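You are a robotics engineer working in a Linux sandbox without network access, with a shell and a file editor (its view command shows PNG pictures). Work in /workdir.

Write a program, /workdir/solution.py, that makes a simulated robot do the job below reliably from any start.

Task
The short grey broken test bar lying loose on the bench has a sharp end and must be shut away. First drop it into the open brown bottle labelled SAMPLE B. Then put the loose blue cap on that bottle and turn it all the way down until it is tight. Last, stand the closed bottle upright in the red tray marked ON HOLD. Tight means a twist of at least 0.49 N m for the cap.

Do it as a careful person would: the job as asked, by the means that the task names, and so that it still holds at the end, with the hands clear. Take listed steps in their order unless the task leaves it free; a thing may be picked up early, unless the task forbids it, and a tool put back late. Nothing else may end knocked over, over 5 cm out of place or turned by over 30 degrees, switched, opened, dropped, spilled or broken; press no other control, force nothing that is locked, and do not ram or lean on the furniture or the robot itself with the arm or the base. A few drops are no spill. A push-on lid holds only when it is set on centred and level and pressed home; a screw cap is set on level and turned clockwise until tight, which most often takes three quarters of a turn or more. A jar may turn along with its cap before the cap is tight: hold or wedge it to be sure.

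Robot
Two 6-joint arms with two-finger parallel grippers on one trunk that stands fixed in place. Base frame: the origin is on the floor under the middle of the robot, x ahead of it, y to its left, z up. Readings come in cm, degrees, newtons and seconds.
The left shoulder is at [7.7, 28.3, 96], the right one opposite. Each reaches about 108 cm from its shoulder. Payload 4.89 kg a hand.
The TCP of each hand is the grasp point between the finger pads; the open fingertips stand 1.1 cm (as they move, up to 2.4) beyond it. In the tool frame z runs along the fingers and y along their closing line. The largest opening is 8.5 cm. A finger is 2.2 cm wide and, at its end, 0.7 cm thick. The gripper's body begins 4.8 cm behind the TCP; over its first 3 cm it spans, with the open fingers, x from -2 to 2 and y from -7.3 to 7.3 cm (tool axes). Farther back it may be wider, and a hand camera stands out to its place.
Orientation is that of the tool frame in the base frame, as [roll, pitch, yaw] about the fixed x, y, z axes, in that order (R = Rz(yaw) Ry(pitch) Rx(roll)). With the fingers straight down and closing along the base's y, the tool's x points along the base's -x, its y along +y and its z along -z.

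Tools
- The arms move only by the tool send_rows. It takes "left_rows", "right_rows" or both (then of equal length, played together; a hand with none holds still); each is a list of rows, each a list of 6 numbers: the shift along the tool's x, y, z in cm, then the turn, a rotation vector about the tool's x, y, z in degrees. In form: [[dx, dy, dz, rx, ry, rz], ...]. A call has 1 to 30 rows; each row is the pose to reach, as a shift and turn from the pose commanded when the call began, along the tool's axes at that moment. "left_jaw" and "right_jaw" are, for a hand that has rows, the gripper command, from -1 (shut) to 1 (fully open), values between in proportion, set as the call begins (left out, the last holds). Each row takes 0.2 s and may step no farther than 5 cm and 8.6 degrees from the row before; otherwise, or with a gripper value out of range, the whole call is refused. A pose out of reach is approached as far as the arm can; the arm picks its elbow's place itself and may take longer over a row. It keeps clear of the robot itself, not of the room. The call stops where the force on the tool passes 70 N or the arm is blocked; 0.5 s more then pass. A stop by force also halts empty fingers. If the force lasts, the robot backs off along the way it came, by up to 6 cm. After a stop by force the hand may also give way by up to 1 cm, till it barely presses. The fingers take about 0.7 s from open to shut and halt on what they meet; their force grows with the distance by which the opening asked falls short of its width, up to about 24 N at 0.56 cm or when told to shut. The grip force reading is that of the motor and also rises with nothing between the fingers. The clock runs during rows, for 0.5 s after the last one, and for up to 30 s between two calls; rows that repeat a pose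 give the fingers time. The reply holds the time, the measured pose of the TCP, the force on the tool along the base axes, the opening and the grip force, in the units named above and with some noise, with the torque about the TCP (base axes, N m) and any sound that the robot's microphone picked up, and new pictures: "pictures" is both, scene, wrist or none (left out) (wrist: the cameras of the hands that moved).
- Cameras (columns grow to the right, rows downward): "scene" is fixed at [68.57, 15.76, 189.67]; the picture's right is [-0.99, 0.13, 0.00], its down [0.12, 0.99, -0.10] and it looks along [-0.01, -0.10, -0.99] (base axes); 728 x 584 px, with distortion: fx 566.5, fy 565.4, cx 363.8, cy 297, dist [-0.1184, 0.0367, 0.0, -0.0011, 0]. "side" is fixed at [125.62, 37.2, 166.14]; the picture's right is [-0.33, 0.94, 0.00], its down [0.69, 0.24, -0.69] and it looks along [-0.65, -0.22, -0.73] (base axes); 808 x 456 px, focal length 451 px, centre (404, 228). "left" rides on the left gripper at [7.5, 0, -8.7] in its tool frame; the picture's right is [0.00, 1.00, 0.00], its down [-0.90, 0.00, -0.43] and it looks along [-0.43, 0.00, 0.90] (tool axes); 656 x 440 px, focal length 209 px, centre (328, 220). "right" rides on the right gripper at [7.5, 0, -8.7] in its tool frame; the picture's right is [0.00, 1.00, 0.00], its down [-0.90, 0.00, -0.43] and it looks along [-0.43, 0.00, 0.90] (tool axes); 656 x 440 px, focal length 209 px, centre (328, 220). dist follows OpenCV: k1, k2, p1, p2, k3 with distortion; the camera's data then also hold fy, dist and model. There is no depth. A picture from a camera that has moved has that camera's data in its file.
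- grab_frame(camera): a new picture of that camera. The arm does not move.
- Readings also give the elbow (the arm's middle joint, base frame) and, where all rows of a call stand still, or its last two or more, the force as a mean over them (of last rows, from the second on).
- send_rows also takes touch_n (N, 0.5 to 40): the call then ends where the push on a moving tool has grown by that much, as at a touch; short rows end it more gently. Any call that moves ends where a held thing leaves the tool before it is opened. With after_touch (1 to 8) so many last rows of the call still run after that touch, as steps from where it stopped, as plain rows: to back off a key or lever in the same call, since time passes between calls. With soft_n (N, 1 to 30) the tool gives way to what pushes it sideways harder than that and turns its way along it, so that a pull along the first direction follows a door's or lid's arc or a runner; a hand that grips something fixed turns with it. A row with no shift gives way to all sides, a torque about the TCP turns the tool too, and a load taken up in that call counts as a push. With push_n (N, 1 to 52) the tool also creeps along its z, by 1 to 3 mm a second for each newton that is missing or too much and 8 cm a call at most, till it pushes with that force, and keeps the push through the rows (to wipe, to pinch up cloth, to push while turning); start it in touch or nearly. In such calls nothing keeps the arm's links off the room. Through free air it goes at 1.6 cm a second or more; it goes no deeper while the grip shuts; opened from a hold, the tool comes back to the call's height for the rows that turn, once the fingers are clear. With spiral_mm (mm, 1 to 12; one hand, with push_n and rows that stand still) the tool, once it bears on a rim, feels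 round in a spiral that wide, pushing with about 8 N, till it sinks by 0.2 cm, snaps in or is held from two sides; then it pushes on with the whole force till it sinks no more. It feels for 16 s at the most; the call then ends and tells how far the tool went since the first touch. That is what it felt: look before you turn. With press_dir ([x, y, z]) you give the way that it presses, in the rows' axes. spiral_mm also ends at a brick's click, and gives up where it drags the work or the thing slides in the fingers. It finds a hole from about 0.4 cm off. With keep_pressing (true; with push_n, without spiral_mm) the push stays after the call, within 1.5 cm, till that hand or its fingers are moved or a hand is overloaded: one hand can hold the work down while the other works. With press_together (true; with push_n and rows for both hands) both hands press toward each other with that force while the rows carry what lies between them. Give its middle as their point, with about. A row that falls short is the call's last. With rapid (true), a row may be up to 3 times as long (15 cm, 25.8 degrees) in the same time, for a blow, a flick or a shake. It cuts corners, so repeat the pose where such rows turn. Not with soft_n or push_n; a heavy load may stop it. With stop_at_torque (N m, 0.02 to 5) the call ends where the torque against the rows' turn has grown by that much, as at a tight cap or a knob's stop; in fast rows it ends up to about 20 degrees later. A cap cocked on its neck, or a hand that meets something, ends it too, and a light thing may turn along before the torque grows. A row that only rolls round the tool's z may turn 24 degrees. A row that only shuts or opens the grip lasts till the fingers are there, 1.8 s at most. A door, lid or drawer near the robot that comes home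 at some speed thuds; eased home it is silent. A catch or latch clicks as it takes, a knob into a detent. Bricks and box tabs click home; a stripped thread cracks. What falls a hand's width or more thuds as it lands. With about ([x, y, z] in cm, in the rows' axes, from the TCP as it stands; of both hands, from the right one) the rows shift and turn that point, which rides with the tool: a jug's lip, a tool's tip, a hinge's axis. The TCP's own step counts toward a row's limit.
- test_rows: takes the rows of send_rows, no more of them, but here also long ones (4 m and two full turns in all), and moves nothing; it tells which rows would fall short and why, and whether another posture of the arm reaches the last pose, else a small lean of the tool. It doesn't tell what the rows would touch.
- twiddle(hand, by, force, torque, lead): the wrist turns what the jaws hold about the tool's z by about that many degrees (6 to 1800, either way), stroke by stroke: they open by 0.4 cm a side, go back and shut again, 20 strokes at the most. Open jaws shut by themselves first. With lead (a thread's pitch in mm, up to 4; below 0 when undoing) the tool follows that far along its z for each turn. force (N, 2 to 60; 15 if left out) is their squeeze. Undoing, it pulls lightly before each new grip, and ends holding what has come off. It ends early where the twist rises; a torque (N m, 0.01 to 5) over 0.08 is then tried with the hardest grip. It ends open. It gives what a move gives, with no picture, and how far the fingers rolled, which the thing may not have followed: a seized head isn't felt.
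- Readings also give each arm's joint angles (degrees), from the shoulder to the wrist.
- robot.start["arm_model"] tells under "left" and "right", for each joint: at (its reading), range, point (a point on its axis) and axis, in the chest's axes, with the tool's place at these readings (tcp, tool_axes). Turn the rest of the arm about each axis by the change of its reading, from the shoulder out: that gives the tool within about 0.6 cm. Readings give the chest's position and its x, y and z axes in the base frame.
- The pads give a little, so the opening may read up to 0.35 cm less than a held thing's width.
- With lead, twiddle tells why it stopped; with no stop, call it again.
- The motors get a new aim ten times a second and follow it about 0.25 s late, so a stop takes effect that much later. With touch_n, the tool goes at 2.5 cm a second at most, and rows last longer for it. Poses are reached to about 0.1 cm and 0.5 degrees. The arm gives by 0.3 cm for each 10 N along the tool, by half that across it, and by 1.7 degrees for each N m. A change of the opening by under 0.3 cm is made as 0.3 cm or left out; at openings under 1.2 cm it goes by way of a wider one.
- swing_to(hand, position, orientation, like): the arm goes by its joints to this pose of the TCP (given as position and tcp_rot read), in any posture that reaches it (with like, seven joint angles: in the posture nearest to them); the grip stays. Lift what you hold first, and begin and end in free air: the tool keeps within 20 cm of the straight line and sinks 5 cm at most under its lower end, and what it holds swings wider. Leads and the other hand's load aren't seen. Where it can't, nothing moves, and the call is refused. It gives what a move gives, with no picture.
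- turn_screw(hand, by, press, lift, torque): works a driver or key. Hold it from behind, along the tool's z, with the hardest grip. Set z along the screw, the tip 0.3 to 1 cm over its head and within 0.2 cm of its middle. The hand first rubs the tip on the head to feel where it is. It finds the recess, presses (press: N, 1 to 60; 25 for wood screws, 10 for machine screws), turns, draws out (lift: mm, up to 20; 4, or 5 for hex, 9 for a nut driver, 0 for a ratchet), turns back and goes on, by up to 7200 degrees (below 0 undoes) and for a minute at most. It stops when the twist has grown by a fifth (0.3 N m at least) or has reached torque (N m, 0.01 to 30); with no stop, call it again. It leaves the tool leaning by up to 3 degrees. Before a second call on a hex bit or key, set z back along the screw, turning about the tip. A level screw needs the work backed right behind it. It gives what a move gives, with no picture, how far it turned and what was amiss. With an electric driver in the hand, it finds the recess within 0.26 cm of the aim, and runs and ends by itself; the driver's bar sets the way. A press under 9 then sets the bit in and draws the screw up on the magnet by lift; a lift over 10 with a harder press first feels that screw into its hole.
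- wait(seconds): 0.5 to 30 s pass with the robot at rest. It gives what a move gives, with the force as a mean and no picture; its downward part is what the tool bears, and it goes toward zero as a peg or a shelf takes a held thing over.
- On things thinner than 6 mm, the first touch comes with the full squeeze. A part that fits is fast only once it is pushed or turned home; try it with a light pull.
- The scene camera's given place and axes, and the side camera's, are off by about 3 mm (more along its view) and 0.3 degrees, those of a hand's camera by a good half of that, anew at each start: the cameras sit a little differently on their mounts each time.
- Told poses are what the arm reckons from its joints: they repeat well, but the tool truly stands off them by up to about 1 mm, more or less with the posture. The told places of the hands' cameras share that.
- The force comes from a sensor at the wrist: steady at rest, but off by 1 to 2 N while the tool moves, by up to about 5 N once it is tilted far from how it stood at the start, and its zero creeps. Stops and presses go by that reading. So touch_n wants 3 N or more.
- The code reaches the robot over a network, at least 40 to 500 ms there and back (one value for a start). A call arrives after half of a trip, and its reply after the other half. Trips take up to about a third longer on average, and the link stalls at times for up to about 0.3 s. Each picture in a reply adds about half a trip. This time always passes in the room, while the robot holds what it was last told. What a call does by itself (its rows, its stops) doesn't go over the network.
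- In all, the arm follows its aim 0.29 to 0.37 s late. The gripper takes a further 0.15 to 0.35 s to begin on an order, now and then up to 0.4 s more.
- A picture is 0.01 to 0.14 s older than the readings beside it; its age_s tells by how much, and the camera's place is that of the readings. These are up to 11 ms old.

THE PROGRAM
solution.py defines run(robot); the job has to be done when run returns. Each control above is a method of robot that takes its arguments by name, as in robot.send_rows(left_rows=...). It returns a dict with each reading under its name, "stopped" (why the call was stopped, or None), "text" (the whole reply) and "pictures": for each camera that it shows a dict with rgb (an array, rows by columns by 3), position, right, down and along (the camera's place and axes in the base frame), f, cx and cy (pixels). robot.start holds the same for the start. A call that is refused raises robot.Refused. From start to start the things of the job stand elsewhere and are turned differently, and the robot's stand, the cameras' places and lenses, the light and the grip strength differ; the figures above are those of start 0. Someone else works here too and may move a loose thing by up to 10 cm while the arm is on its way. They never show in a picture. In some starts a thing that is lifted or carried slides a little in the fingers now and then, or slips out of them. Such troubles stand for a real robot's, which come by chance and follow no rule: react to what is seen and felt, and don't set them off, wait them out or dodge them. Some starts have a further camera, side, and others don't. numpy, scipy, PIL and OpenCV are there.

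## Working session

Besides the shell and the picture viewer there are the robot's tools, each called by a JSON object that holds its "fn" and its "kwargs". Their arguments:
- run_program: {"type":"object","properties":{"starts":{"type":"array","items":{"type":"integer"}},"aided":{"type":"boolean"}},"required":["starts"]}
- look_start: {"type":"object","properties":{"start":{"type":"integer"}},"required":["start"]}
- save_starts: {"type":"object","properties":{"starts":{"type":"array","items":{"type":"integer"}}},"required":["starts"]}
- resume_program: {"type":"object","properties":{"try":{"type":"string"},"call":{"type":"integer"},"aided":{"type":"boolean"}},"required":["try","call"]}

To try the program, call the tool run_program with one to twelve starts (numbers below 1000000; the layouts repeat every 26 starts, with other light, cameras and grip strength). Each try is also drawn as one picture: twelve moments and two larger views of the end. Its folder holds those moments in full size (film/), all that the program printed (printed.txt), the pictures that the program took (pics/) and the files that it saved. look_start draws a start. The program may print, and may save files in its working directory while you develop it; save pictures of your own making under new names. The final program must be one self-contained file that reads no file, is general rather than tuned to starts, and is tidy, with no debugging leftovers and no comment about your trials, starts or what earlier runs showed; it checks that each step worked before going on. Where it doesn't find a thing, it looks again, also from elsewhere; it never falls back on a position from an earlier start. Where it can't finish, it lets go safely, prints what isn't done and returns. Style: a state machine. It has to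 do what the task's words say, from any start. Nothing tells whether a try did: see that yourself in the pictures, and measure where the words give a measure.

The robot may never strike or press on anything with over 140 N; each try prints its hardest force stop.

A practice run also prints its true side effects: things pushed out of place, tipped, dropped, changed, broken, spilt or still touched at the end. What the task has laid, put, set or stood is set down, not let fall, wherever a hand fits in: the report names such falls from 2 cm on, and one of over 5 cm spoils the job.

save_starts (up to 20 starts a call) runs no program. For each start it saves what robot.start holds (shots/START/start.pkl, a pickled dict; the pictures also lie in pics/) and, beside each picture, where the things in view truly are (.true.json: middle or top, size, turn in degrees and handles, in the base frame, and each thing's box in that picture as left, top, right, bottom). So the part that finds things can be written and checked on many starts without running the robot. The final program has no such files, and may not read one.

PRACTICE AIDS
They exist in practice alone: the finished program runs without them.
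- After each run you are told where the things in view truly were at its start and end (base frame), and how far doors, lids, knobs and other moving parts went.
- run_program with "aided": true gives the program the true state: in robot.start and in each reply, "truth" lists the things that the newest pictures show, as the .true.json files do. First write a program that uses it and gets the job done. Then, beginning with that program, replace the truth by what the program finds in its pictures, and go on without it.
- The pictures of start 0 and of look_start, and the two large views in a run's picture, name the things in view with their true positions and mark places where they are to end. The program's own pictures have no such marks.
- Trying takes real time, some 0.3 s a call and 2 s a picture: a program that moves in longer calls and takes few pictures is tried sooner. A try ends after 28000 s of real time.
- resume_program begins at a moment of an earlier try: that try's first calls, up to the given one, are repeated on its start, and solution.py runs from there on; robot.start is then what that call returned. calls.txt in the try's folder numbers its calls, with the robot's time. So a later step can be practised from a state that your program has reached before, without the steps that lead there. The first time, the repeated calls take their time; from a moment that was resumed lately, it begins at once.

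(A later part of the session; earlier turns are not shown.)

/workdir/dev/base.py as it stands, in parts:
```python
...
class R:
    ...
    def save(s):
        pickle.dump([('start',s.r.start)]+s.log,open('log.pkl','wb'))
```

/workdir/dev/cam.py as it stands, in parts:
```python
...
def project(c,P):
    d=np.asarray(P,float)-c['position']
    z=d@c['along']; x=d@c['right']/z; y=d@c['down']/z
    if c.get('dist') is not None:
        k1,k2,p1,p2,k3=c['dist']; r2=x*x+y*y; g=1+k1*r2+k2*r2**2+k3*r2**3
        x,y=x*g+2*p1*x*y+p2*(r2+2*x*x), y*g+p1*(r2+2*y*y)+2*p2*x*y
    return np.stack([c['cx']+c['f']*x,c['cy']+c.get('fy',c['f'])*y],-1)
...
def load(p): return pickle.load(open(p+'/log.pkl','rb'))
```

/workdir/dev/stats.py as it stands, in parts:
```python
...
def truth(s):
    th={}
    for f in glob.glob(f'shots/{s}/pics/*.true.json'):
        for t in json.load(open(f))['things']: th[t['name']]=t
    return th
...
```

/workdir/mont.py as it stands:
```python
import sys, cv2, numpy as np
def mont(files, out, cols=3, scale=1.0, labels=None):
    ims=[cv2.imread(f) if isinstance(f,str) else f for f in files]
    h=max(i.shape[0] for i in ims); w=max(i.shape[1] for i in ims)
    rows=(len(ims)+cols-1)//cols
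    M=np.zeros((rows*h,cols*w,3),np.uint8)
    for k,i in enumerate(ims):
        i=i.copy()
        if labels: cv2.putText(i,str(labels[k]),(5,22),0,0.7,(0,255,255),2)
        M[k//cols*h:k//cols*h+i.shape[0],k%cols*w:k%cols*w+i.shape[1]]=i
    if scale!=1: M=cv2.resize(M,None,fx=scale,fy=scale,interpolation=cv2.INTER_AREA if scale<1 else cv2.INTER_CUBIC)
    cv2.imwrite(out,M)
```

View /workdir/v/a.png

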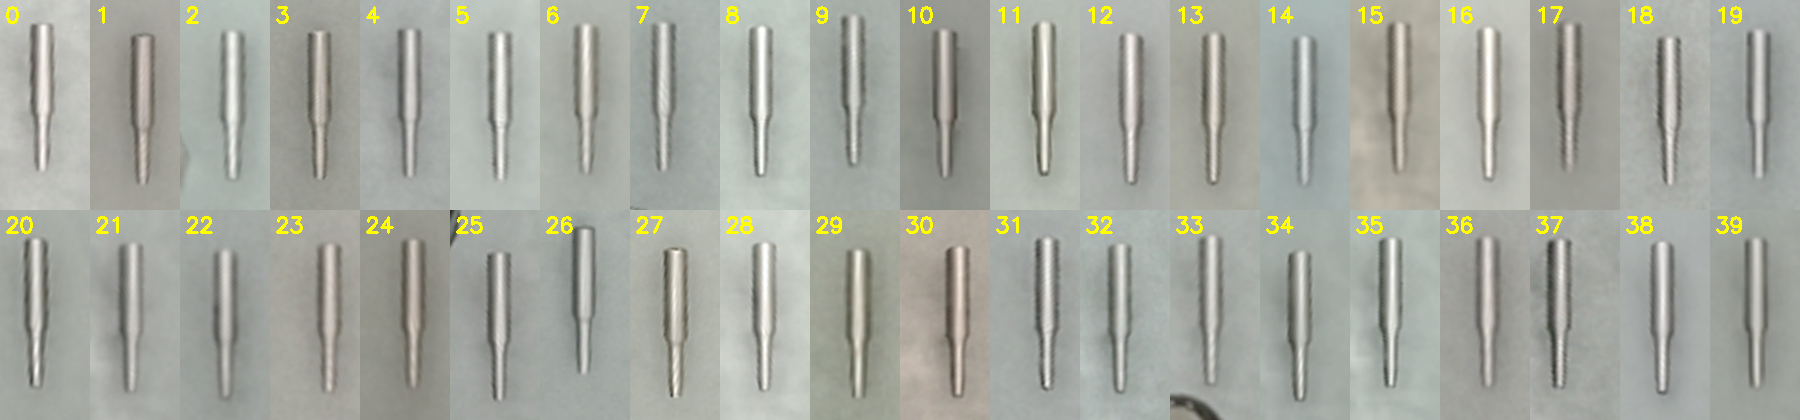

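```bash
cd /workdir; mkdir -p src; cat > src/a_geometry.py <<'E'
"""Shut the broken test bar in the sample bottle, cap it tightly and stand it in the red tray.

A state machine (class Job) drives the work. Things are found by fitting their outlines to
the pictures, and every move is checked against a sphere model of the arms beforehand.
Units: cm, degrees, N, N m; places are in the base frame.
"""
import itertools

import cv2
import numpy as np
from scipy.spatial.transform import Rotation

BENCH = 80.0                         # height of the bench top
UP = np.array([0.0, 0.0, 1.0])

# Round things: (distance along the axis from the broad or open end, radius).
BOTTLE = ((0.0, 3.45), (0.3, 3.5), (8.9, 3.5), (11.6, 1.8), (13.6, 1.8))
CAPPED = BOTTLE[:4] + ((11.65, 2.33), (14.2, 2.33))
CAP = ((0.0, 2.33), (2.6, 2.33))
BAR = ((0.0, 0.75), (6.1, 0.75), (6.7, 0.5), (8.3, 0.46), (9.9, 0.3))
TRAY = (16.0, 14.0, 3.0)             # length, width, height
MOUTH = BOTTLE[-1][0]
CAP_HEIGHT = CAP[-1][0]
BAR_LENGTH = BAR[-1][0]


# ---------------------------------------------------------------- geometry

def sin(degrees):
    return np.sin(np.radians(degrees))


def cos(degrees):
    return np.cos(np.radians(degrees))


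def unit(v):
    return np.asarray(v, float) / np.linalg.norm(v)


def heading(azimuth):
    return np.array([cos(azimuth), sin(azimuth), 0.0])


def azimuth_of(v):
    return float(np.degrees(np.arctan2(v[1], v[0])))


def wrap(degrees):
    return (degrees + 180.0) % 360.0 - 180.0


def apart(a, b):
    """Distance between two places as seen from above."""
    return float(np.hypot(a[0] - b[0], a[1] - b[1]))


def turn(axis, degrees):
    return Rotation.from_rotvec(np.asarray(axis, float) * degrees, degrees=True).as_matrix()


def tool_axes(azimuth, lean=0.0, roll=0.0):
    """Fingers lean from straight down toward the azimuth; at roll 0 the camera is underneath."""
    return Rotation.from_euler("ZYZ", [azimuth, 180.0 - lean, roll], degrees=True).as_matrix()


def fingertip(opening):
    """How far the fingertips stand beyond the TCP."""
    return np.sqrt(5.5 ** 2 - (opening / 2 - 0.6) ** 2) - 3.05


def chain(a, b, radius, count):
    """A row of spheres (x, y, z, radius) from a to b."""
    return np.c_[np.linspace(a, b, count), np.full(count, radius)]


def placed(spheres, position, axes):
    return np.c_[spheres[:, :3] @ axes.T + position, spheres[:, 3]]


class Round:
    """A solid of revolution: its profile, the middle of its first end and its axis."""

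    def __init__(self, profile, base, axis):
        self.profile, self.base, self.axis = profile, np.asarray(base, float), unit(axis)
        self.length = profile[-1][0]
        self.radius = max(r for _, r in profile)
        self.middle = self.at(self.length / 2)
        self.upright = self.axis[2] > 0.97

    @classmethod
    def standing(cls, profile, x, y, floor=0.0):
        return cls(profile, [x, y, BENCH + floor], UP)

    @classmethod
    def lying(cls, profile, x, y, azimuth, floor=0.0):
        axis = heading(azimuth)
        middle = np.array([x, y, BENCH + floor + max(r for _, r in profile)])
        return cls(profile, middle - axis * profile[-1][0] / 2, axis)

    def at(self, distance):
        return self.base + self.axis * distance

    def moved(self, position, axes):
        return Round(self.profile, axes @ self.base + position, axes @ self.axis)

    def seen_from(self, position, axes):
        return self.moved(-axes.T @ position, axes.T)

    def pieces(self):
        """Convex point sets whose union is the solid."""
        side = np.cross(self.axis, UP) if abs(self.axis[2]) < 0.7 else np.cross([1.0, 0, 0], self.axis)
        side = unit(side)
        angles = np.arange(0, 360, 7.5)[:, None]
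        circle = cos(angles) * side + sin(angles) * np.cross(self.axis, side)
        rings = [self.at(s) + r * circle for s, r in self.profile]
        return [np.vstack([a, (a + b) / 2, b]) for a, b in zip(rings, rings[1:])]

    def spheres(self):
        """A thin shell of spheres that follows the surface, or one row of them if slender."""
        if self.radius < 1:
            return chain(self.at(0.5), self.at(self.length - 0.5), self.radius, 9)
        points = np.vstack([piece[::4] for piece in self.pieces()])
        return np.c_[points, np.zeros(len(points))]

    def distance(self, points):
        rel = points - self.base
        along = rel @ self.axis
        out = np.linalg.norm(rel - along[:, None] * self.axis, axis=1)
        best = np.full(len(points), np.inf)
        stations = np.array(self.profile)
        for (s0, r0), (s1, r1) in zip(stations, stations[1:]):
            t = ((along - s0) * (s1 - s0) + (out - r0) * (r1 - r0)) / ((s1 - s0) ** 2 + (r1 - r0) ** 2)
            t = np.clip(t, 0, 1)
            best = np.minimum(best, np.hypot(along - s0 - t * (s1 - s0),
                                             np.maximum(out - r0 - t * (r1 - r0), 0)))
        within = (along > 0) & (along < self.length) & (out < np.interp(along, *stations.T))
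        return np.where(within, 0.0, best)


class Tray:
    FLOOR = 0.3
    CORNER = 1.0

    def __init__(self, x, y, azimuth):
        self.middle, self.azimuth = np.array([x, y, BENCH]), azimuth
        self.axes = turn(UP, azimuth)

    def pieces(self):
        angles = np.arange(4.5, 360, 9.0)
        arcs = np.c_[cos(angles), sin(angles)]
        rim = np.sign(arcs) * (np.array(TRAY[:2]) / 2 - self.CORNER) + arcs * self.CORNER
        rim = np.vstack([rim, (rim + np.roll(rim, 1, axis=0)) / 2])
        points = np.vstack([np.c_[rim, np.full(len(rim), z)] for z in (0.0, TRAY[2])])
        return [points @ self.axes.T + self.middle]

    def inset(self, points):
        """How far inside the outer wall the points lie, seen from above; below 0 outside."""
        over = np.abs((np.asarray(points) - self.middle) @ self.axes)[..., :2] - np.array(TRAY[:2]) / 2
        return -np.linalg.norm(np.maximum(over, 0), axis=-1) - np.minimum(over.max(axis=-1), 0)

    def distance(self, points):
        to_wall = np.maximum(np.abs(self.inset(points) - 0.2) - 0.2, 0)
        return np.hypot(to_wall, np.maximum(points[:, 2] - BENCH - TRAY[2], 0))


# ---------------------------------------------------------------- the arms

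def gripper_spheres(opening):
    """The gripper with its camera as spheres in the tool frame."""
    half, tip = opening / 2, fingertip(opening)
    elbow = (5.7 + 0.09 * opening, -6.3 - 0.27 * opening)
    parts = [chain((0, 0, -13.5), (0, 0, -25.5), 3.8, 5),
             chain((8.05, 0, -9.95), (8.05, 0, -9.95), 1.9, 1),
             chain((6, 0, -11), (4, 0, -12), 0.6, 2)]
    parts += [chain(heading(a) * 2.7 - UP * 11.2, heading(a) * 2.7 - UP * 13, 1.1, 2) for a in range(0, 360, 45)]
    for y in (-1, 1):
        parts.append(chain((-4.5, 0.7 * y, -9.5), (-4.5, 0.7 * y, -10.9), 1.45, 2))
        for x in (-1, 1):
            parts += [chain((0.55 * x, (half + 0.5) * y, tip - 0.5), (0.55 * x, (half + 0.6) * y, tip - 3.5), 0.58, 4),
                      chain((0.7 * x, (half + 2.3) * y, tip - 5), (0.7 * x, elbow[0] * y, elbow[1]), 0.85, 4),
                      chain((1.1 * x, (half + 1.1) * y, tip - 4.8), (1.1 * x, 1.6 * y, -7.3), 0.85, 4),
                      chain((0.95 * x, 0.8 * y, -5.8), (0.95 * x, 3.2 * y, -8.6), 1.05, 3)]
    return np.vstack(parts)


class Arm:
    """Closed-form kinematics of one arm with its elbow up and its wrist ahead of the forearm."""

    LOW = np.array([-165.0, -90.0, 10.0, -60.0, 25.0, -169.0])
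    HIGH = np.array([165.0, 108.0, 155.0, 255.0, 155.0, 169.0])

    def __init__(self, model, chest):
        point, axis = np.array(model["point"]), np.array(model["axis"])
        self.base = point[0] + chest
        self.side = -np.sign(axis[0][2])                  # +1 for the left arm
        across = axis[1]

        def span(a, b):
            return np.linalg.norm(np.cross(point[b] - point[a], across))

        self.upper, self.fore = span(1, 3), span(3, 4)
        self.offset = (point[5] - point[0]) @ across
        self.wrist = (point[6] - point[5]) @ axis[5] * self.side
        self.hand = (np.array(model["tcp"]) - point[5]) @ np.array(model["tool_axes"])[2]

    def joints(self, position, axes):
        """The six joint angles for a pose, or None where it is out of easy reach."""
        z = axes[:, 2]
        rel = position - self.hand * z - self.base
        spread = np.hypot(rel[0], rel[1])
        if spread < 2 * abs(self.offset):
            return None
        plane = azimuth_of(rel) - np.degrees(np.arcsin(self.offset / spread))
        ahead, across = heading(plane), heading(plane + 90)
        link = np.array([-z[2] * across[1], z[2] * across[0], z[0] * across[1] - z[1] * across[0]])
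        link /= np.linalg.norm(link) + 1e-9
        rel = rel - self.wrist * link
        out, up = rel @ ahead, rel[2]
        bend = (out ** 2 + up ** 2 - self.upper ** 2 - self.fore ** 2) / (2 * self.upper * self.fore)
        if abs(bend) > 1:
            return None
        elbow = np.arccos(bend)
        shoulder = np.arctan2(out, up) - np.arctan2(self.fore * np.sin(elbow), self.upper + self.fore * bend)
        q = np.degrees([np.radians(-self.side * plane), shoulder, elbow,
                        shoulder + elbow + np.arctan2(link[2], link @ ahead),
                        np.arccos(np.clip(-self.side * z @ across, -1, 1)),
                        -self.side * np.arctan2(link @ axes[:, 1], -link @ axes[:, 0])])
        return q if np.all(q >= self.LOW) and np.all(q <= self.HIGH) else None

    def frames(self, q):
        plane = -self.side * q[0]
        ahead, across = heading(plane), heading(plane + 90)
        rise = q[3] - q[1] - q[2]
        link = cos(rise) * ahead + sin(rise) * UP
        z = sin(q[4]) * (sin(rise) * ahead - cos(rise) * UP) - self.side * cos(q[4]) * across
        sideways = np.cross(link, z)
        x = -cos(q[5]) * link - self.side * sin(q[5]) * sideways
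        return ahead, across, link, np.c_[x, np.cross(z, x), z]

    def axes(self, q):
        return self.frames(q)[3]

    def link_spheres(self, q):
        ahead, across, link, _ = self.frames(q)
        inward = across * self.offset
        elbow = self.base + self.upper * (sin(q[1]) * ahead + cos(q[1]) * UP)
        wrist = elbow + self.fore * (sin(q[1] + q[2]) * ahead + cos(q[1] + q[2]) * UP)
        return np.vstack([chain(self.base + inward, elbow + inward, 6.0, 7),
                          chain(elbow, wrist, 4.5, 10),
                          chain(wrist - 0.15 * inward, wrist + inward, 4.2, 5),
                          chain(wrist + inward - 2 * link, wrist + inward + self.wrist * link, 4.2, 4)])

E
cat > src/b_vision.py <<'E'

# ---------------------------------------------------------------- seeing

def blur(image, sigma):
    return cv2.GaussianBlur(image, (0, 0), sigma)


def disc(radius):
    size = 2 * int(round(radius)) + 1
    return cv2.getStructuringElement(cv2.MORPH_ELLIPSE, (size, size))


def sample(image, uv, outside=0.0):
    """Bilinear values of an image at pixel places of shape (rows, columns, 2)."""
    return cv2.remap(image, uv.astype(np.float32), None, cv2.INTER_LINEAR,
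                     borderMode=cv2.BORDER_CONSTANT, borderValue=outside)


class View:
    """One picture with its camera and the colour measures by which things stand out."""

    def __init__(self, picture, robot_spheres=None):
        self.picture = picture
        self.position = np.asarray(picture["position"], float)
        self.axes = np.array([picture["right"], picture["down"], picture["along"]], float)
        rgb = blur(np.asarray(picture["rgb"], np.float32), 0.5)
        r, g, b = np.moveaxis(np.log(rgb + 14), 2, 0)
        grey = np.sqrt(rgb.mean(axis=2) + 5)
        self.light = (r + g + b) / 3
        self.red = r - g
        self.blue = b - (r + g) / 2
        blue_level = np.minimum(self.blue, 0.4) / 0.3
        dark_level = -grey / np.percentile(grey, 70)
        self.cues = {"red": np.minimum(self.red, 0.6) / 0.45, "blue": blue_level,
                     "dark": dark_level / 0.35, "rim": dark_level / 0.14,
                     "dark or blue": np.maximum(dark_level / 0.35, np.median(dark_level) / 0.35 + blue_level)}
        self.free = np.ones(grey.shape, np.float32)
        if robot_spheres is not None:
            self.hide(robot_spheres)
        self._blurred = {}

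    def project(self, points):
        local = (np.asarray(points, float) - self.position) @ self.axes.T
        depth = np.maximum(local[..., 2], 0.5)
        x, y = np.clip(local[..., 0] / depth, -4, 4), np.clip(local[..., 1] / depth, -4, 4)
        if self.picture.get("dist") is not None:
            k1, k2, p1, p2, k3 = self.picture["dist"]
            r2 = np.minimum(x * x + y * y, 1.3)
            gain = 1 + k1 * r2 + k2 * r2 ** 2 + k3 * r2 ** 3
            x, y = (x * gain + 2 * p1 * x * y + p2 * (r2 + 2 * x * x),
                    y * gain + p1 * (r2 + 2 * y * y) + 2 * p2 * x * y)
        f = self.picture["f"]
        return np.stack([self.picture["cx"] - 0.5 + f * x,
                         self.picture["cy"] - 0.5 + (self.picture.get("fy") or f) * y], axis=-1)

    def hide(self, spheres):
        """Mark the pixels that the robot covers."""
        depth = (spheres[:, :3] - self.position) @ self.axes[2]
        ahead = depth > spheres[:, 3] + 1.5
        for (u, v), radius, d in zip(self.project(spheres[ahead, :3]), spheres[ahead, 3], depth[ahead]):
            cv2.circle(self.free, (int(u), int(v)), int(self.picture["f"] * (radius * 1.1 + 0.1) / d) + 2, 0.0, -1)

    def cue(self, name, sigma):
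        if (name, sigma) not in self._blurred:
            self._blurred[name, sigma] = blur(self.cues[name].astype(np.float32), sigma)
        return self._blurred[name, sigma]

    def outline(self, pieces):
        """Pixels on a solid's outline, their outward normals and the nearest model points."""
        flat = [self.project(piece) for piece in pieces]
        every = np.vstack(flat)
        corner = every.min(axis=0)
        zoom = 240 / max((every.max(axis=0) - corner).max(), 1)
        canvas = np.zeros((252, 252), np.uint8)
        for piece in flat:
            hull = cv2.convexHull(np.round(((piece - corner) * zoom + 5) * 16).astype(np.int32))
            cv2.fillConvexPoly(canvas, hull, 1, shift=4)
        contour = max(cv2.findContours(canvas, cv2.RETR_EXTERNAL, cv2.CHAIN_APPROX_NONE)[0], key=len)
        contour = contour[:, 0].astype(float)
        contour = sum(np.roll(contour, k, axis=0) for k in range(-2, 3)) / 5
        tangent = np.roll(contour, -3, axis=0) - np.roll(contour, 3, axis=0)
        run = np.cumsum(np.linalg.norm(tangent, axis=1))
        pick = np.searchsorted(run, np.linspace(0, run[-1], 110, endpoint=False))
        normals = tangent[pick, ::-1] * [-1, 1]
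        normals /= np.linalg.norm(normals, axis=1, keepdims=True) + 1e-9
        pixels = (contour[pick] - 5) / zoom + corner
        nearest = np.linalg.norm(pixels[:, None] - every[None], axis=2).argmin(axis=1)
        return pixels, normals, nearest

    def contrast(self, cue, sigma, pixels, normals):
        """How much stronger the cue is just inside the outline than just outside, and where that shows."""
        reach = max(1.3, 1.3 * sigma) * normals
        image = self.cue(cue, sigma)
        shows = sample(self.free, pixels - reach) * sample(self.free, pixels + reach) > 0.99
        return (sample(image, pixels - reach) - sample(image, pixels + reach)) * shows, shows

    def support(self, thing, cue):
        """The share of the visible outline that lies on a real edge, and the share that is visible."""
        pixels, normals, _ = self.outline(thing.pieces())
        steps, shows = self.contrast(cue, 0.6, pixels + normals * np.array([-0.7, 0, 0.7])[:, None, None], normals)
        shows = shows[1]
        good = np.clip(steps.max(axis=0) / 0.4, 0, 1)
        return float(good[shows].mean()) if shows.any() else 0.0, float(shows.mean())

    def inside(self, thing, image):
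        """The values of an image within a solid's outline."""
        mask = np.zeros(image.shape, np.uint8)
        for piece in thing.pieces():
            cv2.fillConvexPoly(mask, cv2.convexHull(np.round(self.project(piece)).astype(np.int32)), 1)
        return image[(cv2.erode(mask, disc(1)) > 0) & (self.free > 0)]


def fit(views, make, cue, guess, spans):
    """Search within guess +- spans for the parameters whose solid make(*parameters) best fits the edges."""
    best, spans = np.array(guess, float), np.array(spans, float)
    per_axis = {1: 41, 2: 25, 3: 11, 4: 7}[len(best)]
    for _ in range(8):
        pieces = make(*best).pieces()
        points = np.vstack(pieces)
        nudged = [np.vstack(make(*(best + 0.02 * row)).pieces()) for row in np.diag(spans)]
        tracks = []
        for view in views:
            pixels, normals, nearest = view.outline(pieces)
            here = view.project(points[nearest])
            slopes = np.array([(view.project(other[nearest]) - here) / 0.02 for other in nudged])
            tracks.append((view, pixels, normals, slopes))
        sweep = np.max([np.percentile(np.abs((s * n).sum(axis=2)), 90, axis=1) for _, _, n, s in tracks], axis=0)
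        counts = np.clip(np.ceil(sweep / 0.15) * 2 + 1, 3, per_axis).astype(int)
        pitch = (2 * sweep / (counts - 1)).max()
        sigma = min((0.6, 1.2, 2.0, 3.2, 5.0), key=lambda s: abs(s - 0.6 * pitch))
        grid = np.array(list(itertools.product(*[np.linspace(-1, 1, n) for n in counts])))
        score = -1e-4 * (grid ** 2).sum(axis=1)
        for view, pixels, normals, slopes in tracks:
            steps, _ = view.contrast(cue, sigma, pixels + np.tensordot(grid, slopes, 1), normals)
            score += np.tanh(np.maximum(steps, -0.1)).mean(axis=1)
        best = best + grid[score.argmax()] * spans
        if pitch < 0.2:
            break
        spans = spans * np.minimum(3.0 / (counts - 1), 0.6)
    return make(*best)


class Plan:
    """The space in front of the robot as a grid seen from above."""

    CELL = 0.25
    ORIGIN = np.array([40.0, -75.0])
    XY = ORIGIN + CELL * np.stack(np.meshgrid(np.arange(360), np.arange(600)), axis=-1)

    def __init__(self, view):
        self.view = view
        self._pixels = {}

    def layer(self, image, height):
        """A picture's values laid out on the level plane at that height over the bench."""
        if height not in self._pixels:
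            plane = np.dstack([self.XY, np.full(self.XY.shape[:2], BENCH + height)])
            self._pixels[height] = self.view.project(plane)
        return sample(image.astype(np.float32), self._pixels[height])

    @classmethod
    def read(cls, grid, points):
        cells = np.round((np.asarray(points)[..., :2] - cls.ORIGIN) / cls.CELL).astype(int)
        return grid[np.clip(cells[..., 1], 0, grid.shape[0] - 1), np.clip(cells[..., 0], 0, grid.shape[1] - 1)]

    @classmethod
    def patches(cls, mask, least, most):
        """The places of the cells of each connected patch whose area lies in the range."""
        count, labels, stats, _ = cv2.connectedComponentsWithStats(mask.astype(np.uint8))
        return [cls.XY[labels == k] for k in range(1, count) if least < stats[k, 4] * cls.CELL ** 2 < most]

    @classmethod
    def peaks(cls, score, least, count, spacing):
        score = score.copy()
        for _ in range(count):
            cell = np.unravel_index(score.argmax(), score.shape)
            if score[cell] < least:
                return
            yield cell
            cv2.circle(score, (int(cell[1]), int(cell[0])), int(spacing / cls.CELL), -1.0, -1)


class Bench:
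    """Where the bench top is, what is bare on it and where coloured clutter stands."""

    def __init__(self, plan, tray):
        view = plan.view
        seen = plan.layer(view.free, 0) > 0.99
        measures = [blur(plan.layer(image, 0), 2) for image in (view.light, view.red, view.blue)]
        inset = tray.inset(np.dstack([Plan.XY, np.zeros(seen.shape)]))
        ring = seen & (inset < -2) & (inset > -14)
        self.colour = np.array([np.median(m[ring]) for m in measures])
        light, red, blue = (m - c for m, c in zip(measures, self.colour))
        bare = seen & (np.abs(light) < 0.3) & (np.abs(red) < 0.035) & (np.abs(blue) < 0.05)
        bare = cv2.morphologyEx(bare.astype(np.uint8), cv2.MORPH_OPEN, disc(5))
        _, labels = cv2.connectedComponents(bare)
        main = labels == np.bincount(labels[ring & (bare > 0)], minlength=2).argmax()
        top = np.zeros_like(bare)
        cv2.fillConvexPoly(top, cv2.convexHull(cv2.findNonZero(main.astype(np.uint8))), 1)
        self.to_edge = cv2.distanceTransform(top, cv2.DIST_L2, 5) * Plan.CELL
        self.bare = main
        self.coloured = (top > 0) & seen & ((np.abs(red) > 0.16) | (np.abs(blue) > 0.2))


def best_of(view, things, cue, accept, least):
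    """Of the fitted candidates, the one whose outline is best borne out, if well enough."""
    rated = [(view.support(thing, cue), thing) for thing in things if accept(thing)]
    rated = [(share, thing) for (share, visible), thing in rated if share > least and visible > 0.55]
    return max(rated, key=lambda pair: pair[0])[1] if rated else None


def share(values):
    return float(np.mean(values)) if len(values) else 0.0


def find_tray(plan):
    view, found = plan.view, []
    mask = cv2.morphologyEx(plan.layer(view.red > 0.33, 1.5), cv2.MORPH_CLOSE, disc(3)) > 0.5
    for cells in Plan.patches(mask, 90, 420):
        (x, y), _, angle = cv2.minAreaRect(cells.astype(np.float32))
        found += [fit([view], Tray, "red", (x, y, angle + quarter), (2.5, 2.5, 8)) for quarter in (0, 90)]
    return best_of(view, found, "red", lambda t: share(view.inside(t, view.red) > 0.3) > 0.5, 0.6)


def fit_standing(views, profile, cue, near, reach, floor=0.0):
    return fit(views, lambda x, y: Round.standing(profile, x, y, floor), cue, near[:2], (reach, reach))


def fit_lying(views, profile, cue, near, azimuth, reach, swing, floor=0.0):
    return fit(views, lambda x, y, a: Round.lying(profile, x, y, a, floor), cue,
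               (near[0], near[1], azimuth), (reach, reach, swing))


def is_blue(view, cap):
    return share(view.inside(cap, view.blue) > 0.18) > 0.75


def is_dark(view, bottle, level):
    return share(view.inside(bottle, view.light) < level - 0.55) > 0.4


def find_cap(plan, bench):
    view, found = plan.view, []
    mask = (plan.layer(view.blue - bench.colour[2] > 0.2, 1.5) > 0.5) & (bench.to_edge > 0)
    for cells in Plan.patches(mask, 7, 48):
        near = cells.mean(axis=0)
        found.append(fit_standing([view], CAP, "blue", near, 1.5))
        found += [fit_lying([view], CAP, "blue", near, a, 1.2, 30) for a in (0, 60, 120)]
    return best_of(view, found, "blue", lambda c: is_blue(view, c), 0.75)


def find_bottle(plan, bench, profile):
    view, found = plan.view, []
    cue = "dark or blue" if profile is CAPPED else "dark"
    dark = np.clip((bench.colour[0] - view.light - 0.4) / 0.6, 0, 1) * view.free
    body = disc(3.2 / Plan.CELL).astype(np.float32)
    layers = [cv2.filter2D(plan.layer(dark, height), -1, body / body.sum()) for height in (3.5, 8)]
    on_bench = (bench.to_edge > 0.5).astype(np.float32)

    def accept(bottle):
        return is_dark(view, bottle, bench.colour[0])

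    for cell in Plan.peaks((layers[0] + layers[1]) / 2 * on_bench, 0.35, 6, 5):
        found.append(fit_standing([view], profile, cue, Plan.XY[cell], 2.5))
    sure = best_of(view, found, cue, accept, 0.85)
    if sure:
        return sure
    for cell in Plan.peaks(layers[0] * on_bench, 0.45, 4, 7):
        found += [fit_lying([view], profile, cue, Plan.XY[cell] + 1.5 * heading(a)[:2], a, 3, 25)
                  for a in range(0, 360, 45)]
    return best_of(view, found, cue, accept, 0.68)


def bar_template(azimuth):
    """The bar from above: a bright core between dark rims, on plain ground."""
    offsets = np.arange(-26, 27) * Plan.CELL
    x, y = np.meshgrid(offsets, offsets)
    along = x * cos(azimuth) + y * sin(azimuth) + BAR_LENGTH / 2
    out = np.abs(y * cos(azimuth) - x * sin(azimuth))
    radius = np.interp(along, *np.array(BAR).T)
    window = (along > -1) & (along < BAR_LENGTH + 1) & (out < 1.6)
    shade = 0.5 * np.exp(-(out / (0.45 * radius)) ** 2) - np.exp(-((out - 0.85 * radius) / 0.2) ** 2)
    shade *= (along > 0) & (along < BAR_LENGTH)
    shade = (shade - shade[window].mean()) * window
    return (shade / np.linalg.norm(shade)).astype(np.float32), window.astype(np.float32)


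def find_bar(plan, bench):
    view = plan.view
    light = plan.layer(view.light, BAR[0][1])
    light -= blur(light, 5)
    azimuths, matches = range(0, 360, 6), []
    for azimuth in azimuths:
        shade, window = bar_template(azimuth)
        energy = cv2.filter2D(light * light, -1, window)
        matches.append(cv2.filter2D(light, -1, shade) / np.sqrt(np.abs(energy) + 0.5))
    matches = np.array(matches)
    usable = (bench.to_edge > 0.5) & (plan.layer(view.free, 0) > 0.99)
    found = []
    for cell in Plan.peaks(matches.max(axis=0) * usable, 0.4, 3, 6):
        azimuth = azimuths[matches[:, cell[0], cell[1]].argmax()]
        found += [fit_lying([view], BAR, "rim", Plan.XY[cell], azimuth + half, 1.2, 6) for half in (0, 180)]
    return best_of(view, found, "rim", lambda b: is_grey(view, b, bench.colour), 0.6)


def is_grey(view, bar, colour):
    red, blue = view.inside(bar, view.red), view.inside(bar, view.blue)
    return share((np.abs(red - colour[1]) < 0.2) & (np.abs(blue - colour[2]) < 0.15)) > 0.7

E
cat > dev/t_scene.py <<'E'
import sys; sys.path.insert(0,'.')
import pickle, time
exec(open('src/a_geometry.py').read()+open('src/b_vision.py').read())
from dev.stats import truth
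from mont import mont
cam=sys.argv[1]; rng=range(int(sys.argv[2]),int(sys.argv[3])); ims=[]
for s in rng:
    d=pickle.load(open(f'shots/{s}/start.pkl','rb')); T=truth(s)
    if cam not in d['pictures']: continue
    sp=[]
    for h in ['left','right']:
        A=Arm(d['arm_model'][h],np.array(d['chest position'])); p=np.array(d[h+'_position']); R=Rotation.from_euler('xyz',d[h+'_tcp_rot'],degrees=True).as_matrix()
        q=A.joints(p,R); e=np.abs(q-np.delete(d[h+'_joint angles'],2)).max(); assert e<1.2 and np.abs(A.axes(q)-R).max()<1e-6,(e,q)
        sp+=[placed(gripper_spheres(8.5),p,R),A.link_spheres(q)]
    t0=time.time()
    v=View(d['pictures'][cam],np.vstack(sp)); pl=Plan(v)
    tray=find_tray(pl)
    if tray is None: print(s,'NO TRAY'); continue
    B=Bench(pl,tray); cap=find_cap(pl,B); bot=find_bottle(pl,B,BOTTLE); bar=find_bar(pl,B)
    tb=np.array(T['pulled bar half']['centre']); out=f'{s} {time.time()-t0:.1f}s'
    im=v.picture['rgb'][...,::-1].copy(); im[v.free<1]//=2
    for n,th,c,cue in [('tray',tray,T['red hold tray']['centre'],'red'),('cap',cap,tb+[2,-27,0],'blue'),('bot',bot,T['lab bottle']['centre'],'dark'),('bar',bar,tb,'rim')]:
        if th is None: out+=f' | {n} NONE'; continue
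        e=th.middle[:2]-np.array(c)[:2]
        out+=f' | {n} {e[0]:+.1f} {e[1]:+.1f} s{v.support(th,cue)[0]:.2f}'
        out+= f" a{(th.azimuth-T['red hold tray']['yaw']+90)%180-90:.0f}" if n=='tray' else (' up' if th.upright else f' a{azimuth_of(th.axis):.0f}')
        for u in v.outline(th.pieces())[0]: cv2.circle(im,tuple(np.round(u).astype(int)),0,(0,255,255),-1)
    print(out,'edge',Plan.XY[300,:,0][B.to_edge[300]>0].min())
    top=np.dstack([pl.layer(im[...,k],0) for k in range(3)]).astype(np.uint8); top[B.to_edge==0]//=3; top[B.coloured]=(255,0,255); top[(~B.bare)&(B.to_edge>0)&~B.coloured,1]=255
    ims.append(top[::-1])
mont(ims[:20],'v/a.png',10,0.5)
E
python3 dev/t_scene.py scene 0 40
```

```text
0 1.6s | tray -0.3 +0.5 s1.00 a-0 | cap -0.4 +0.5 s1.00 up | bot -0.2 +0.6 s1.00 up | bar -1.0 +0.6 s0.79 a87 edge 59.0
1 1.5s | tray +0.6 -0.5 s1.00 a-0 | cap +0.4 -0.5 s1.00 up | bot +0.5 -0.2 s0.94 up | bar +48.1 -27.4 s0.86 a-83 edge 60.5
2 1.6s | tray +0.4 -0.1 s1.00 a0 | cap +0.4 -0.1 s1.00 up | bot +0.6 -0.1 s0.91 up | bar +1.4 -0.0 s0.81 a93 edge 60.75
3 1.6s | tray +0.2 +0.0 s1.00 a0 | cap +0.3 +0.0 s1.00 up | bot +0.4 +0.1 s0.98 up | bar +47.6 -27.5 s0.76 a90 edge 60.5
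4 1.7s | tray +0.3 +0.0 s1.00 a0 | cap +0.2 +0.0 s1.00 up | bot +0.3 +0.1 s1.00 up | bar -0.5 +0.1 s0.80 a88 edge 59.75
5 1.6s | tray +0.4 -0.1 s1.00 a1 | cap +0.3 -0.2 s1.00 up | bot +0.4 -0.1 s1.00 up | bar -0.5 -0.1 s0.77 a88 edge 60.25
6 1.6s | tray -0.0 +0.3 s1.00 a0 | cap +0.0 +0.3 s1.00 up | bot +0.2 +0.3 s0.93 up | bar +1.0 +0.4 s0.80 a92 edge 60.25
7 1.6s | tray -0.8 +0.5 s1.00 a0 | cap -0.8 +0.6 s1.00 up | bot -0.6 +0.6 s0.89 up | bar +0.1 +0.5 s0.79 a93 edge 59.25
8 1.6s | tray -0.3 +0.2 s1.00 a-0 | cap -0.4 +0.2 s1.00 up | bot -0.2 +0.2 s1.00 up | bar -0.3 +0.1 s0.88 a-91 edge 59.75
9 1.6s | tray +0.0 +0.9 s1.00 a-0 | cap -0.2 +0.6 s1.00 up | bot -0.1 +0.6 s0.91 up | bar -1.0 +0.9 s0.76 a88 edge 60.0
10 1.8s | tray -0.1 +0.1 s1.00 a-0 | cap -0.0 +0.2 s1.00 up | bot +0.2 +0.1 s0.84 up | bar +0.9 -0.0 s0.86 a-94 edge 60.25
11 1.7s | tray +0.7 +0.4 s0.99 a0 | cap +0.6 +0.2 s1.00 up | bot +0.6 +0.2 s0.97 up | bar +0.6 +0.2 s0.91 a-91 edge 65.25
12 1.7s | tray +0.4 -0.2 s1.00 a-0 | cap +0.2 -0.5 s1.00 up | bot +0.4 -0.3 s0.90 up | bar +1.3 -0.3 s0.84 a92 edge 60.5
13 1.6s | tray -0.3 -0.3 s1.00 a0 | cap -0.3 -0.2 s1.00 up | bot -0.1 -0.3 s0.86 up | bar -1.0 -0.2 s0.74 a87 edge 59.5
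14 1.5s | tray -0.0 -0.4 s1.00 a-0 | cap -0.1 -0.6 s1.00 up | bot -0.0 -0.3 s0.99 up | bar +0.8 -0.4 s0.78 a93 edge 60.0
15 1.7s | tray +0.4 +0.4 s1.00 a-0 | cap +0.2 +0.3 s1.00 up | bot +0.2 +0.4 s1.00 up | bar -0.5 +0.5 s0.87 a88 edge 60.0
16 1.7s | tray +0.2 -0.0 s1.00 a-0 | cap +0.1 -0.1 s1.00 up | bot +0.2 -0.0 s0.99 up | bar +1.1 +0.1 s0.78 a92 edge 65.25
17 NO TRAY
18 1.6s | tray +0.4 -0.4 s1.00 a0 | cap +0.3 -0.6 s1.00 up | bot +0.4 -0.5 s0.90 up | bar -0.6 -0.2 s0.79 a-85 edge 60.0
19 1.6s | tray +0.3 -0.2 s1.00 a-0 | cap +0.2 -0.1 s1.00 up | bot +0.2 -0.1 s1.00 up | bar +1.1 +0.0 s0.82 a92 edge 60.25
20 1.7s | tray -0.6 +0.2 s1.00 a0 | cap -0.6 -0.0 s1.00 up | bot -0.5 +0.2 s1.00 up | bar -1.5 +0.2 s0.74 a87 edge 59.5
21 1.7s | tray -0.3 -0.3 s0.95 a0 | cap -0.4 -0.3 s1.00 up | bot -0.4 -0.3 s0.94 up | bar -1.0 -0.2 s0.90 a87 edge 64.5
22 1.7s | tray -0.1 -0.7 s1.00 a-0 | cap -0.1 -0.7 s1.00 up | bot -0.1 -0.6 s1.00 up | bar +0.9 -0.6 s0.80 a93 edge 65.0
23 1.6s | tray +0.9 -0.4 s1.00 a-1 | cap +0.7 -0.4 s1.00 up | bot +0.8 -0.2 s0.97 up | bar +0.1 -0.2 s0.78 a87 edge 60.75
24 1.6s | tray +0.5 -0.0 s1.00 a0 | cap +0.5 +0.1 s1.00 up | bot +0.6 +0.0 s0.99 up | bar +1.4 +0.1 s0.78 a92 edge 65.75
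25 1.5s | tray +0.2 -0.8 s1.00 a-0 | cap +0.2 -0.8 s1.00 up | bot +0.3 -1.0 s1.00 up | bar +0.2 -0.9 s0.85 a-91 edge 59.75
26 1.6s | tray -0.3 +0.9 s1.00 a-0 | cap -0.3 +1.2 s1.00 up | bot -0.1 +1.1 s0.98 up | bar -0.9 +0.9 s0.76 a87 edge 59.75
27 1.5s | tray +0.1 -0.6 s1.00 a0 | cap -0.0 -0.7 s1.00 up | bot +0.1 -0.5 s0.95 up | bar +47.5 -28.0 s0.83 a-85 edge 60.25
28 1.5s | tray -0.0 -0.2 s1.00 a1 | cap -0.1 -0.2 s1.00 up | bot -0.0 -0.3 s1.00 up | bar +42.8 +17.6 s0.93 a-92 edge 59.5
29 1.5s | tray +0.2 -0.7 s1.00 a-0 | cap +0.1 -0.6 s1.00 up | bot +0.3 -0.6 s0.93 up | bar +1.1 -0.6 s0.86 a-93 edge 60.25
30 1.6s | tray +0.9 -0.5 s1.00 a0 | cap +0.8 -0.6 s1.00 up | bot +0.7 -0.6 s0.97 up | bar +0.1 -0.4 s0.87 a87 edge 60.25
31 1.5s | tray +0.9 -0.0 s1.00 a0 | cap +0.6 -0.2 s1.00 up | bot +0.7 -0.1 s1.00 up | bar +0.5 +0.0 s0.88 a95 edge 60.75
32 1.6s | tray -0.5 -0.2 s1.00 a-0 | cap -0.3 -0.2 s1.00 up | bot -0.4 -0.3 s0.94 up | bar -1.1 -0.3 s0.82 a88 edge 59.75
33 1.5s | tray -0.4 +0.2 s1.00 a1 | cap -0.3 +0.2 s1.00 up | bot -0.3 +0.1 s0.99 up | bar -1.1 +0.4 s0.80 a88 edge 59.0
34 1.6s | tray -0.4 -0.8 s0.93 a-0 | cap -0.4 -0.7 s1.00 up | bot -0.3 -0.8 s0.99 up | bar -1.1 -0.8 s0.82 a88 edge 59.75
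35 1.7s | tray -0.4 +0.1 s1.00 a-0 | cap -0.4 +0.2 s1.00 up | bot -0.4 +0.1 s1.00 up | bar -0.3 -0.0 s0.96 a-91 edge 59.25
36 1.7s | tray +0.2 +0.1 s1.00 a0 | cap +0.1 +0.0 s1.00 up | bot +0.4 +0.0 s0.90 up | bar -0.7 +0.2 s0.72 a88 edge 60.25
37 1.7s | tray -1.1 +0.0 s0.96 a0 | cap -1.1 +0.1 s1.00 up | bot -1.1 +0.1 s1.00 up | bar -1.3 +0.1 s0.89 a95 edge 63.75
38 1.6s | tray -0.2 -0.3 s0.89 a-0 | cap -0.3 -0.4 s1.00 up | bot -0.3 -0.4 s0.99 up | bar +0.7 -0.2 s0.75 a92 edge 59.75
39 1.6s | tray +0.1 +0.1 s1.00 a0 | cap -0.0 -0.1 s1.00 up | bot +0.2 +0.1 s0.94 up | bar -0.8 +0.1 s0.80 a88 edge 60.0
```

View /workdir/v/a.png

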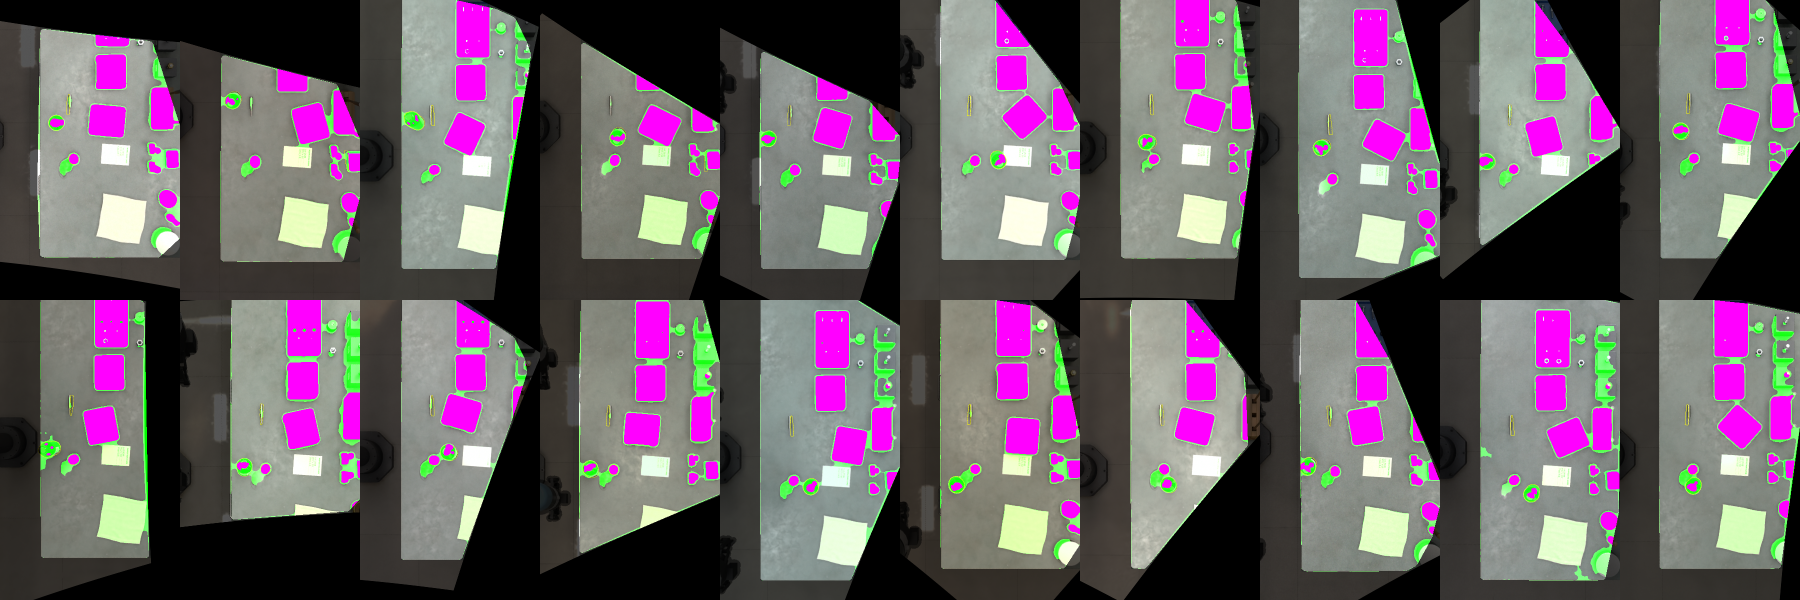

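```bash
cd /workdir; python3 - <<'E'
import pickle,numpy as np,cv2
from scipy.spatial.transform import Rotation as Rot
from dev.cam import *
from mont import *
np.set_printoptions(precision=2,suppress=True)
for run,h in [('003_start0','right'),('004_start0','left')]:
    for t,d in load('runs/'+run):
        if h in (d.get('pictures') or {}):
            c=d['pictures'][h]; R=Rot.from_euler('xyz',d[h+'_tcp_rot'],degrees=True).as_matrix()
            print(t,R.T@(c['position']-d[h+'_position']),end='; ')
    print()
# mean finger image, aligned
acc=[];sh=[]
ref=None
for s in range(40):
    d=pickle.load(open(f'shots/{s}/start.pkl','rb'))
    for h in ['left','right']:
        g=d['pictures'][h]['rgb'].astype(np.float32).mean(2); acc.append(np.clip(g/np.percentile(g[200:300,260:400],60),0,1))
ref=np.median(acc,0)[235:345,180:476].astype(np.float32)
for it in range(2):
    al=[];sh=[]
    for g in acc:
        W=np.eye(2,3,dtype=np.float32); W[:,2]=(180,235)
        try: _,W=cv2.findTransformECC(np.minimum(ref,.6),np.minimum(g,.6).astype(np.float32),W,cv2.MOTION_AFFINE)
        except: continue
        c=W@[148,20,1]-[328,255]; sh.append([*c,W[0,0],W[1,0]*57.3])
        al.append(cv2.warpAffine(g,W,(296,110),flags=cv2.INTER_CUBIC|cv2.WARP_INVERSE_MAP))
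    ref=np.median(al,0).astype(np.float32)
sh=np.array(sh); print(len(sh),np.median(sh,0),sh.std(0)*[1,1,100,1],np.percentile(np.abs(sh-np.median(sh,0)),[50,90,100],axis=0)*[1,1,100,1])
im=cv2.cvtColor(cv2.resize((np.clip(ref,0,1)**.7*255).astype(np.uint8),None,fx=6,fy=6,interpolation=cv2.INTER_CUBIC),cv2.COLOR_GRAY2BGR)
c=dict(position=np.array([7.5,0,-8.7]),right=np.array([0,1.,0]),down=np.array([-.9027,0,-.4305]),along=np.array([-.4305,0,.9027]),f=208.8,cx=328,cy=220)
for sg in(1,-1):
  for P in [(1.1,4.27,1.06),(-1.1,4.27,1.06),(1.1,5.05,1.06),(1.1,4.27,-2.69),(-1.1,4.27,-2.69),(1.1,5.05,-2.69)]:
    u=project(c,np.array(P)*[1,sg,1]); cv2.circle(im,(int((u[0]-180)*6),int((u[1]-235)*6)),3,(0,0,255),-1)
cv2.imwrite('v/a.png',im); np.save('v/ref.npy',ref)
E
```

```text
start [ 7.37 -0.13 -8.76]; b1 [ 7.42 -0.18 -8.75]; b2 [ 7.44 -0.17 -8.76]; b3 [ 7.43 -0.18 -8.77]; c1 [ 7.42 -0.17 -8.78]; c2 [ 7.44 -0.17 -8.74]; b4 [ 7.55 -0.13 -8.87]; b5 [ 7.57 -0.15 -8.84]; g1 [ 7.54 -0.16 -8.86]; Traceback (most recent call last):
  File "<stdin>", line 9, in <module>
KeyError: 'right_tcp_rot'
```

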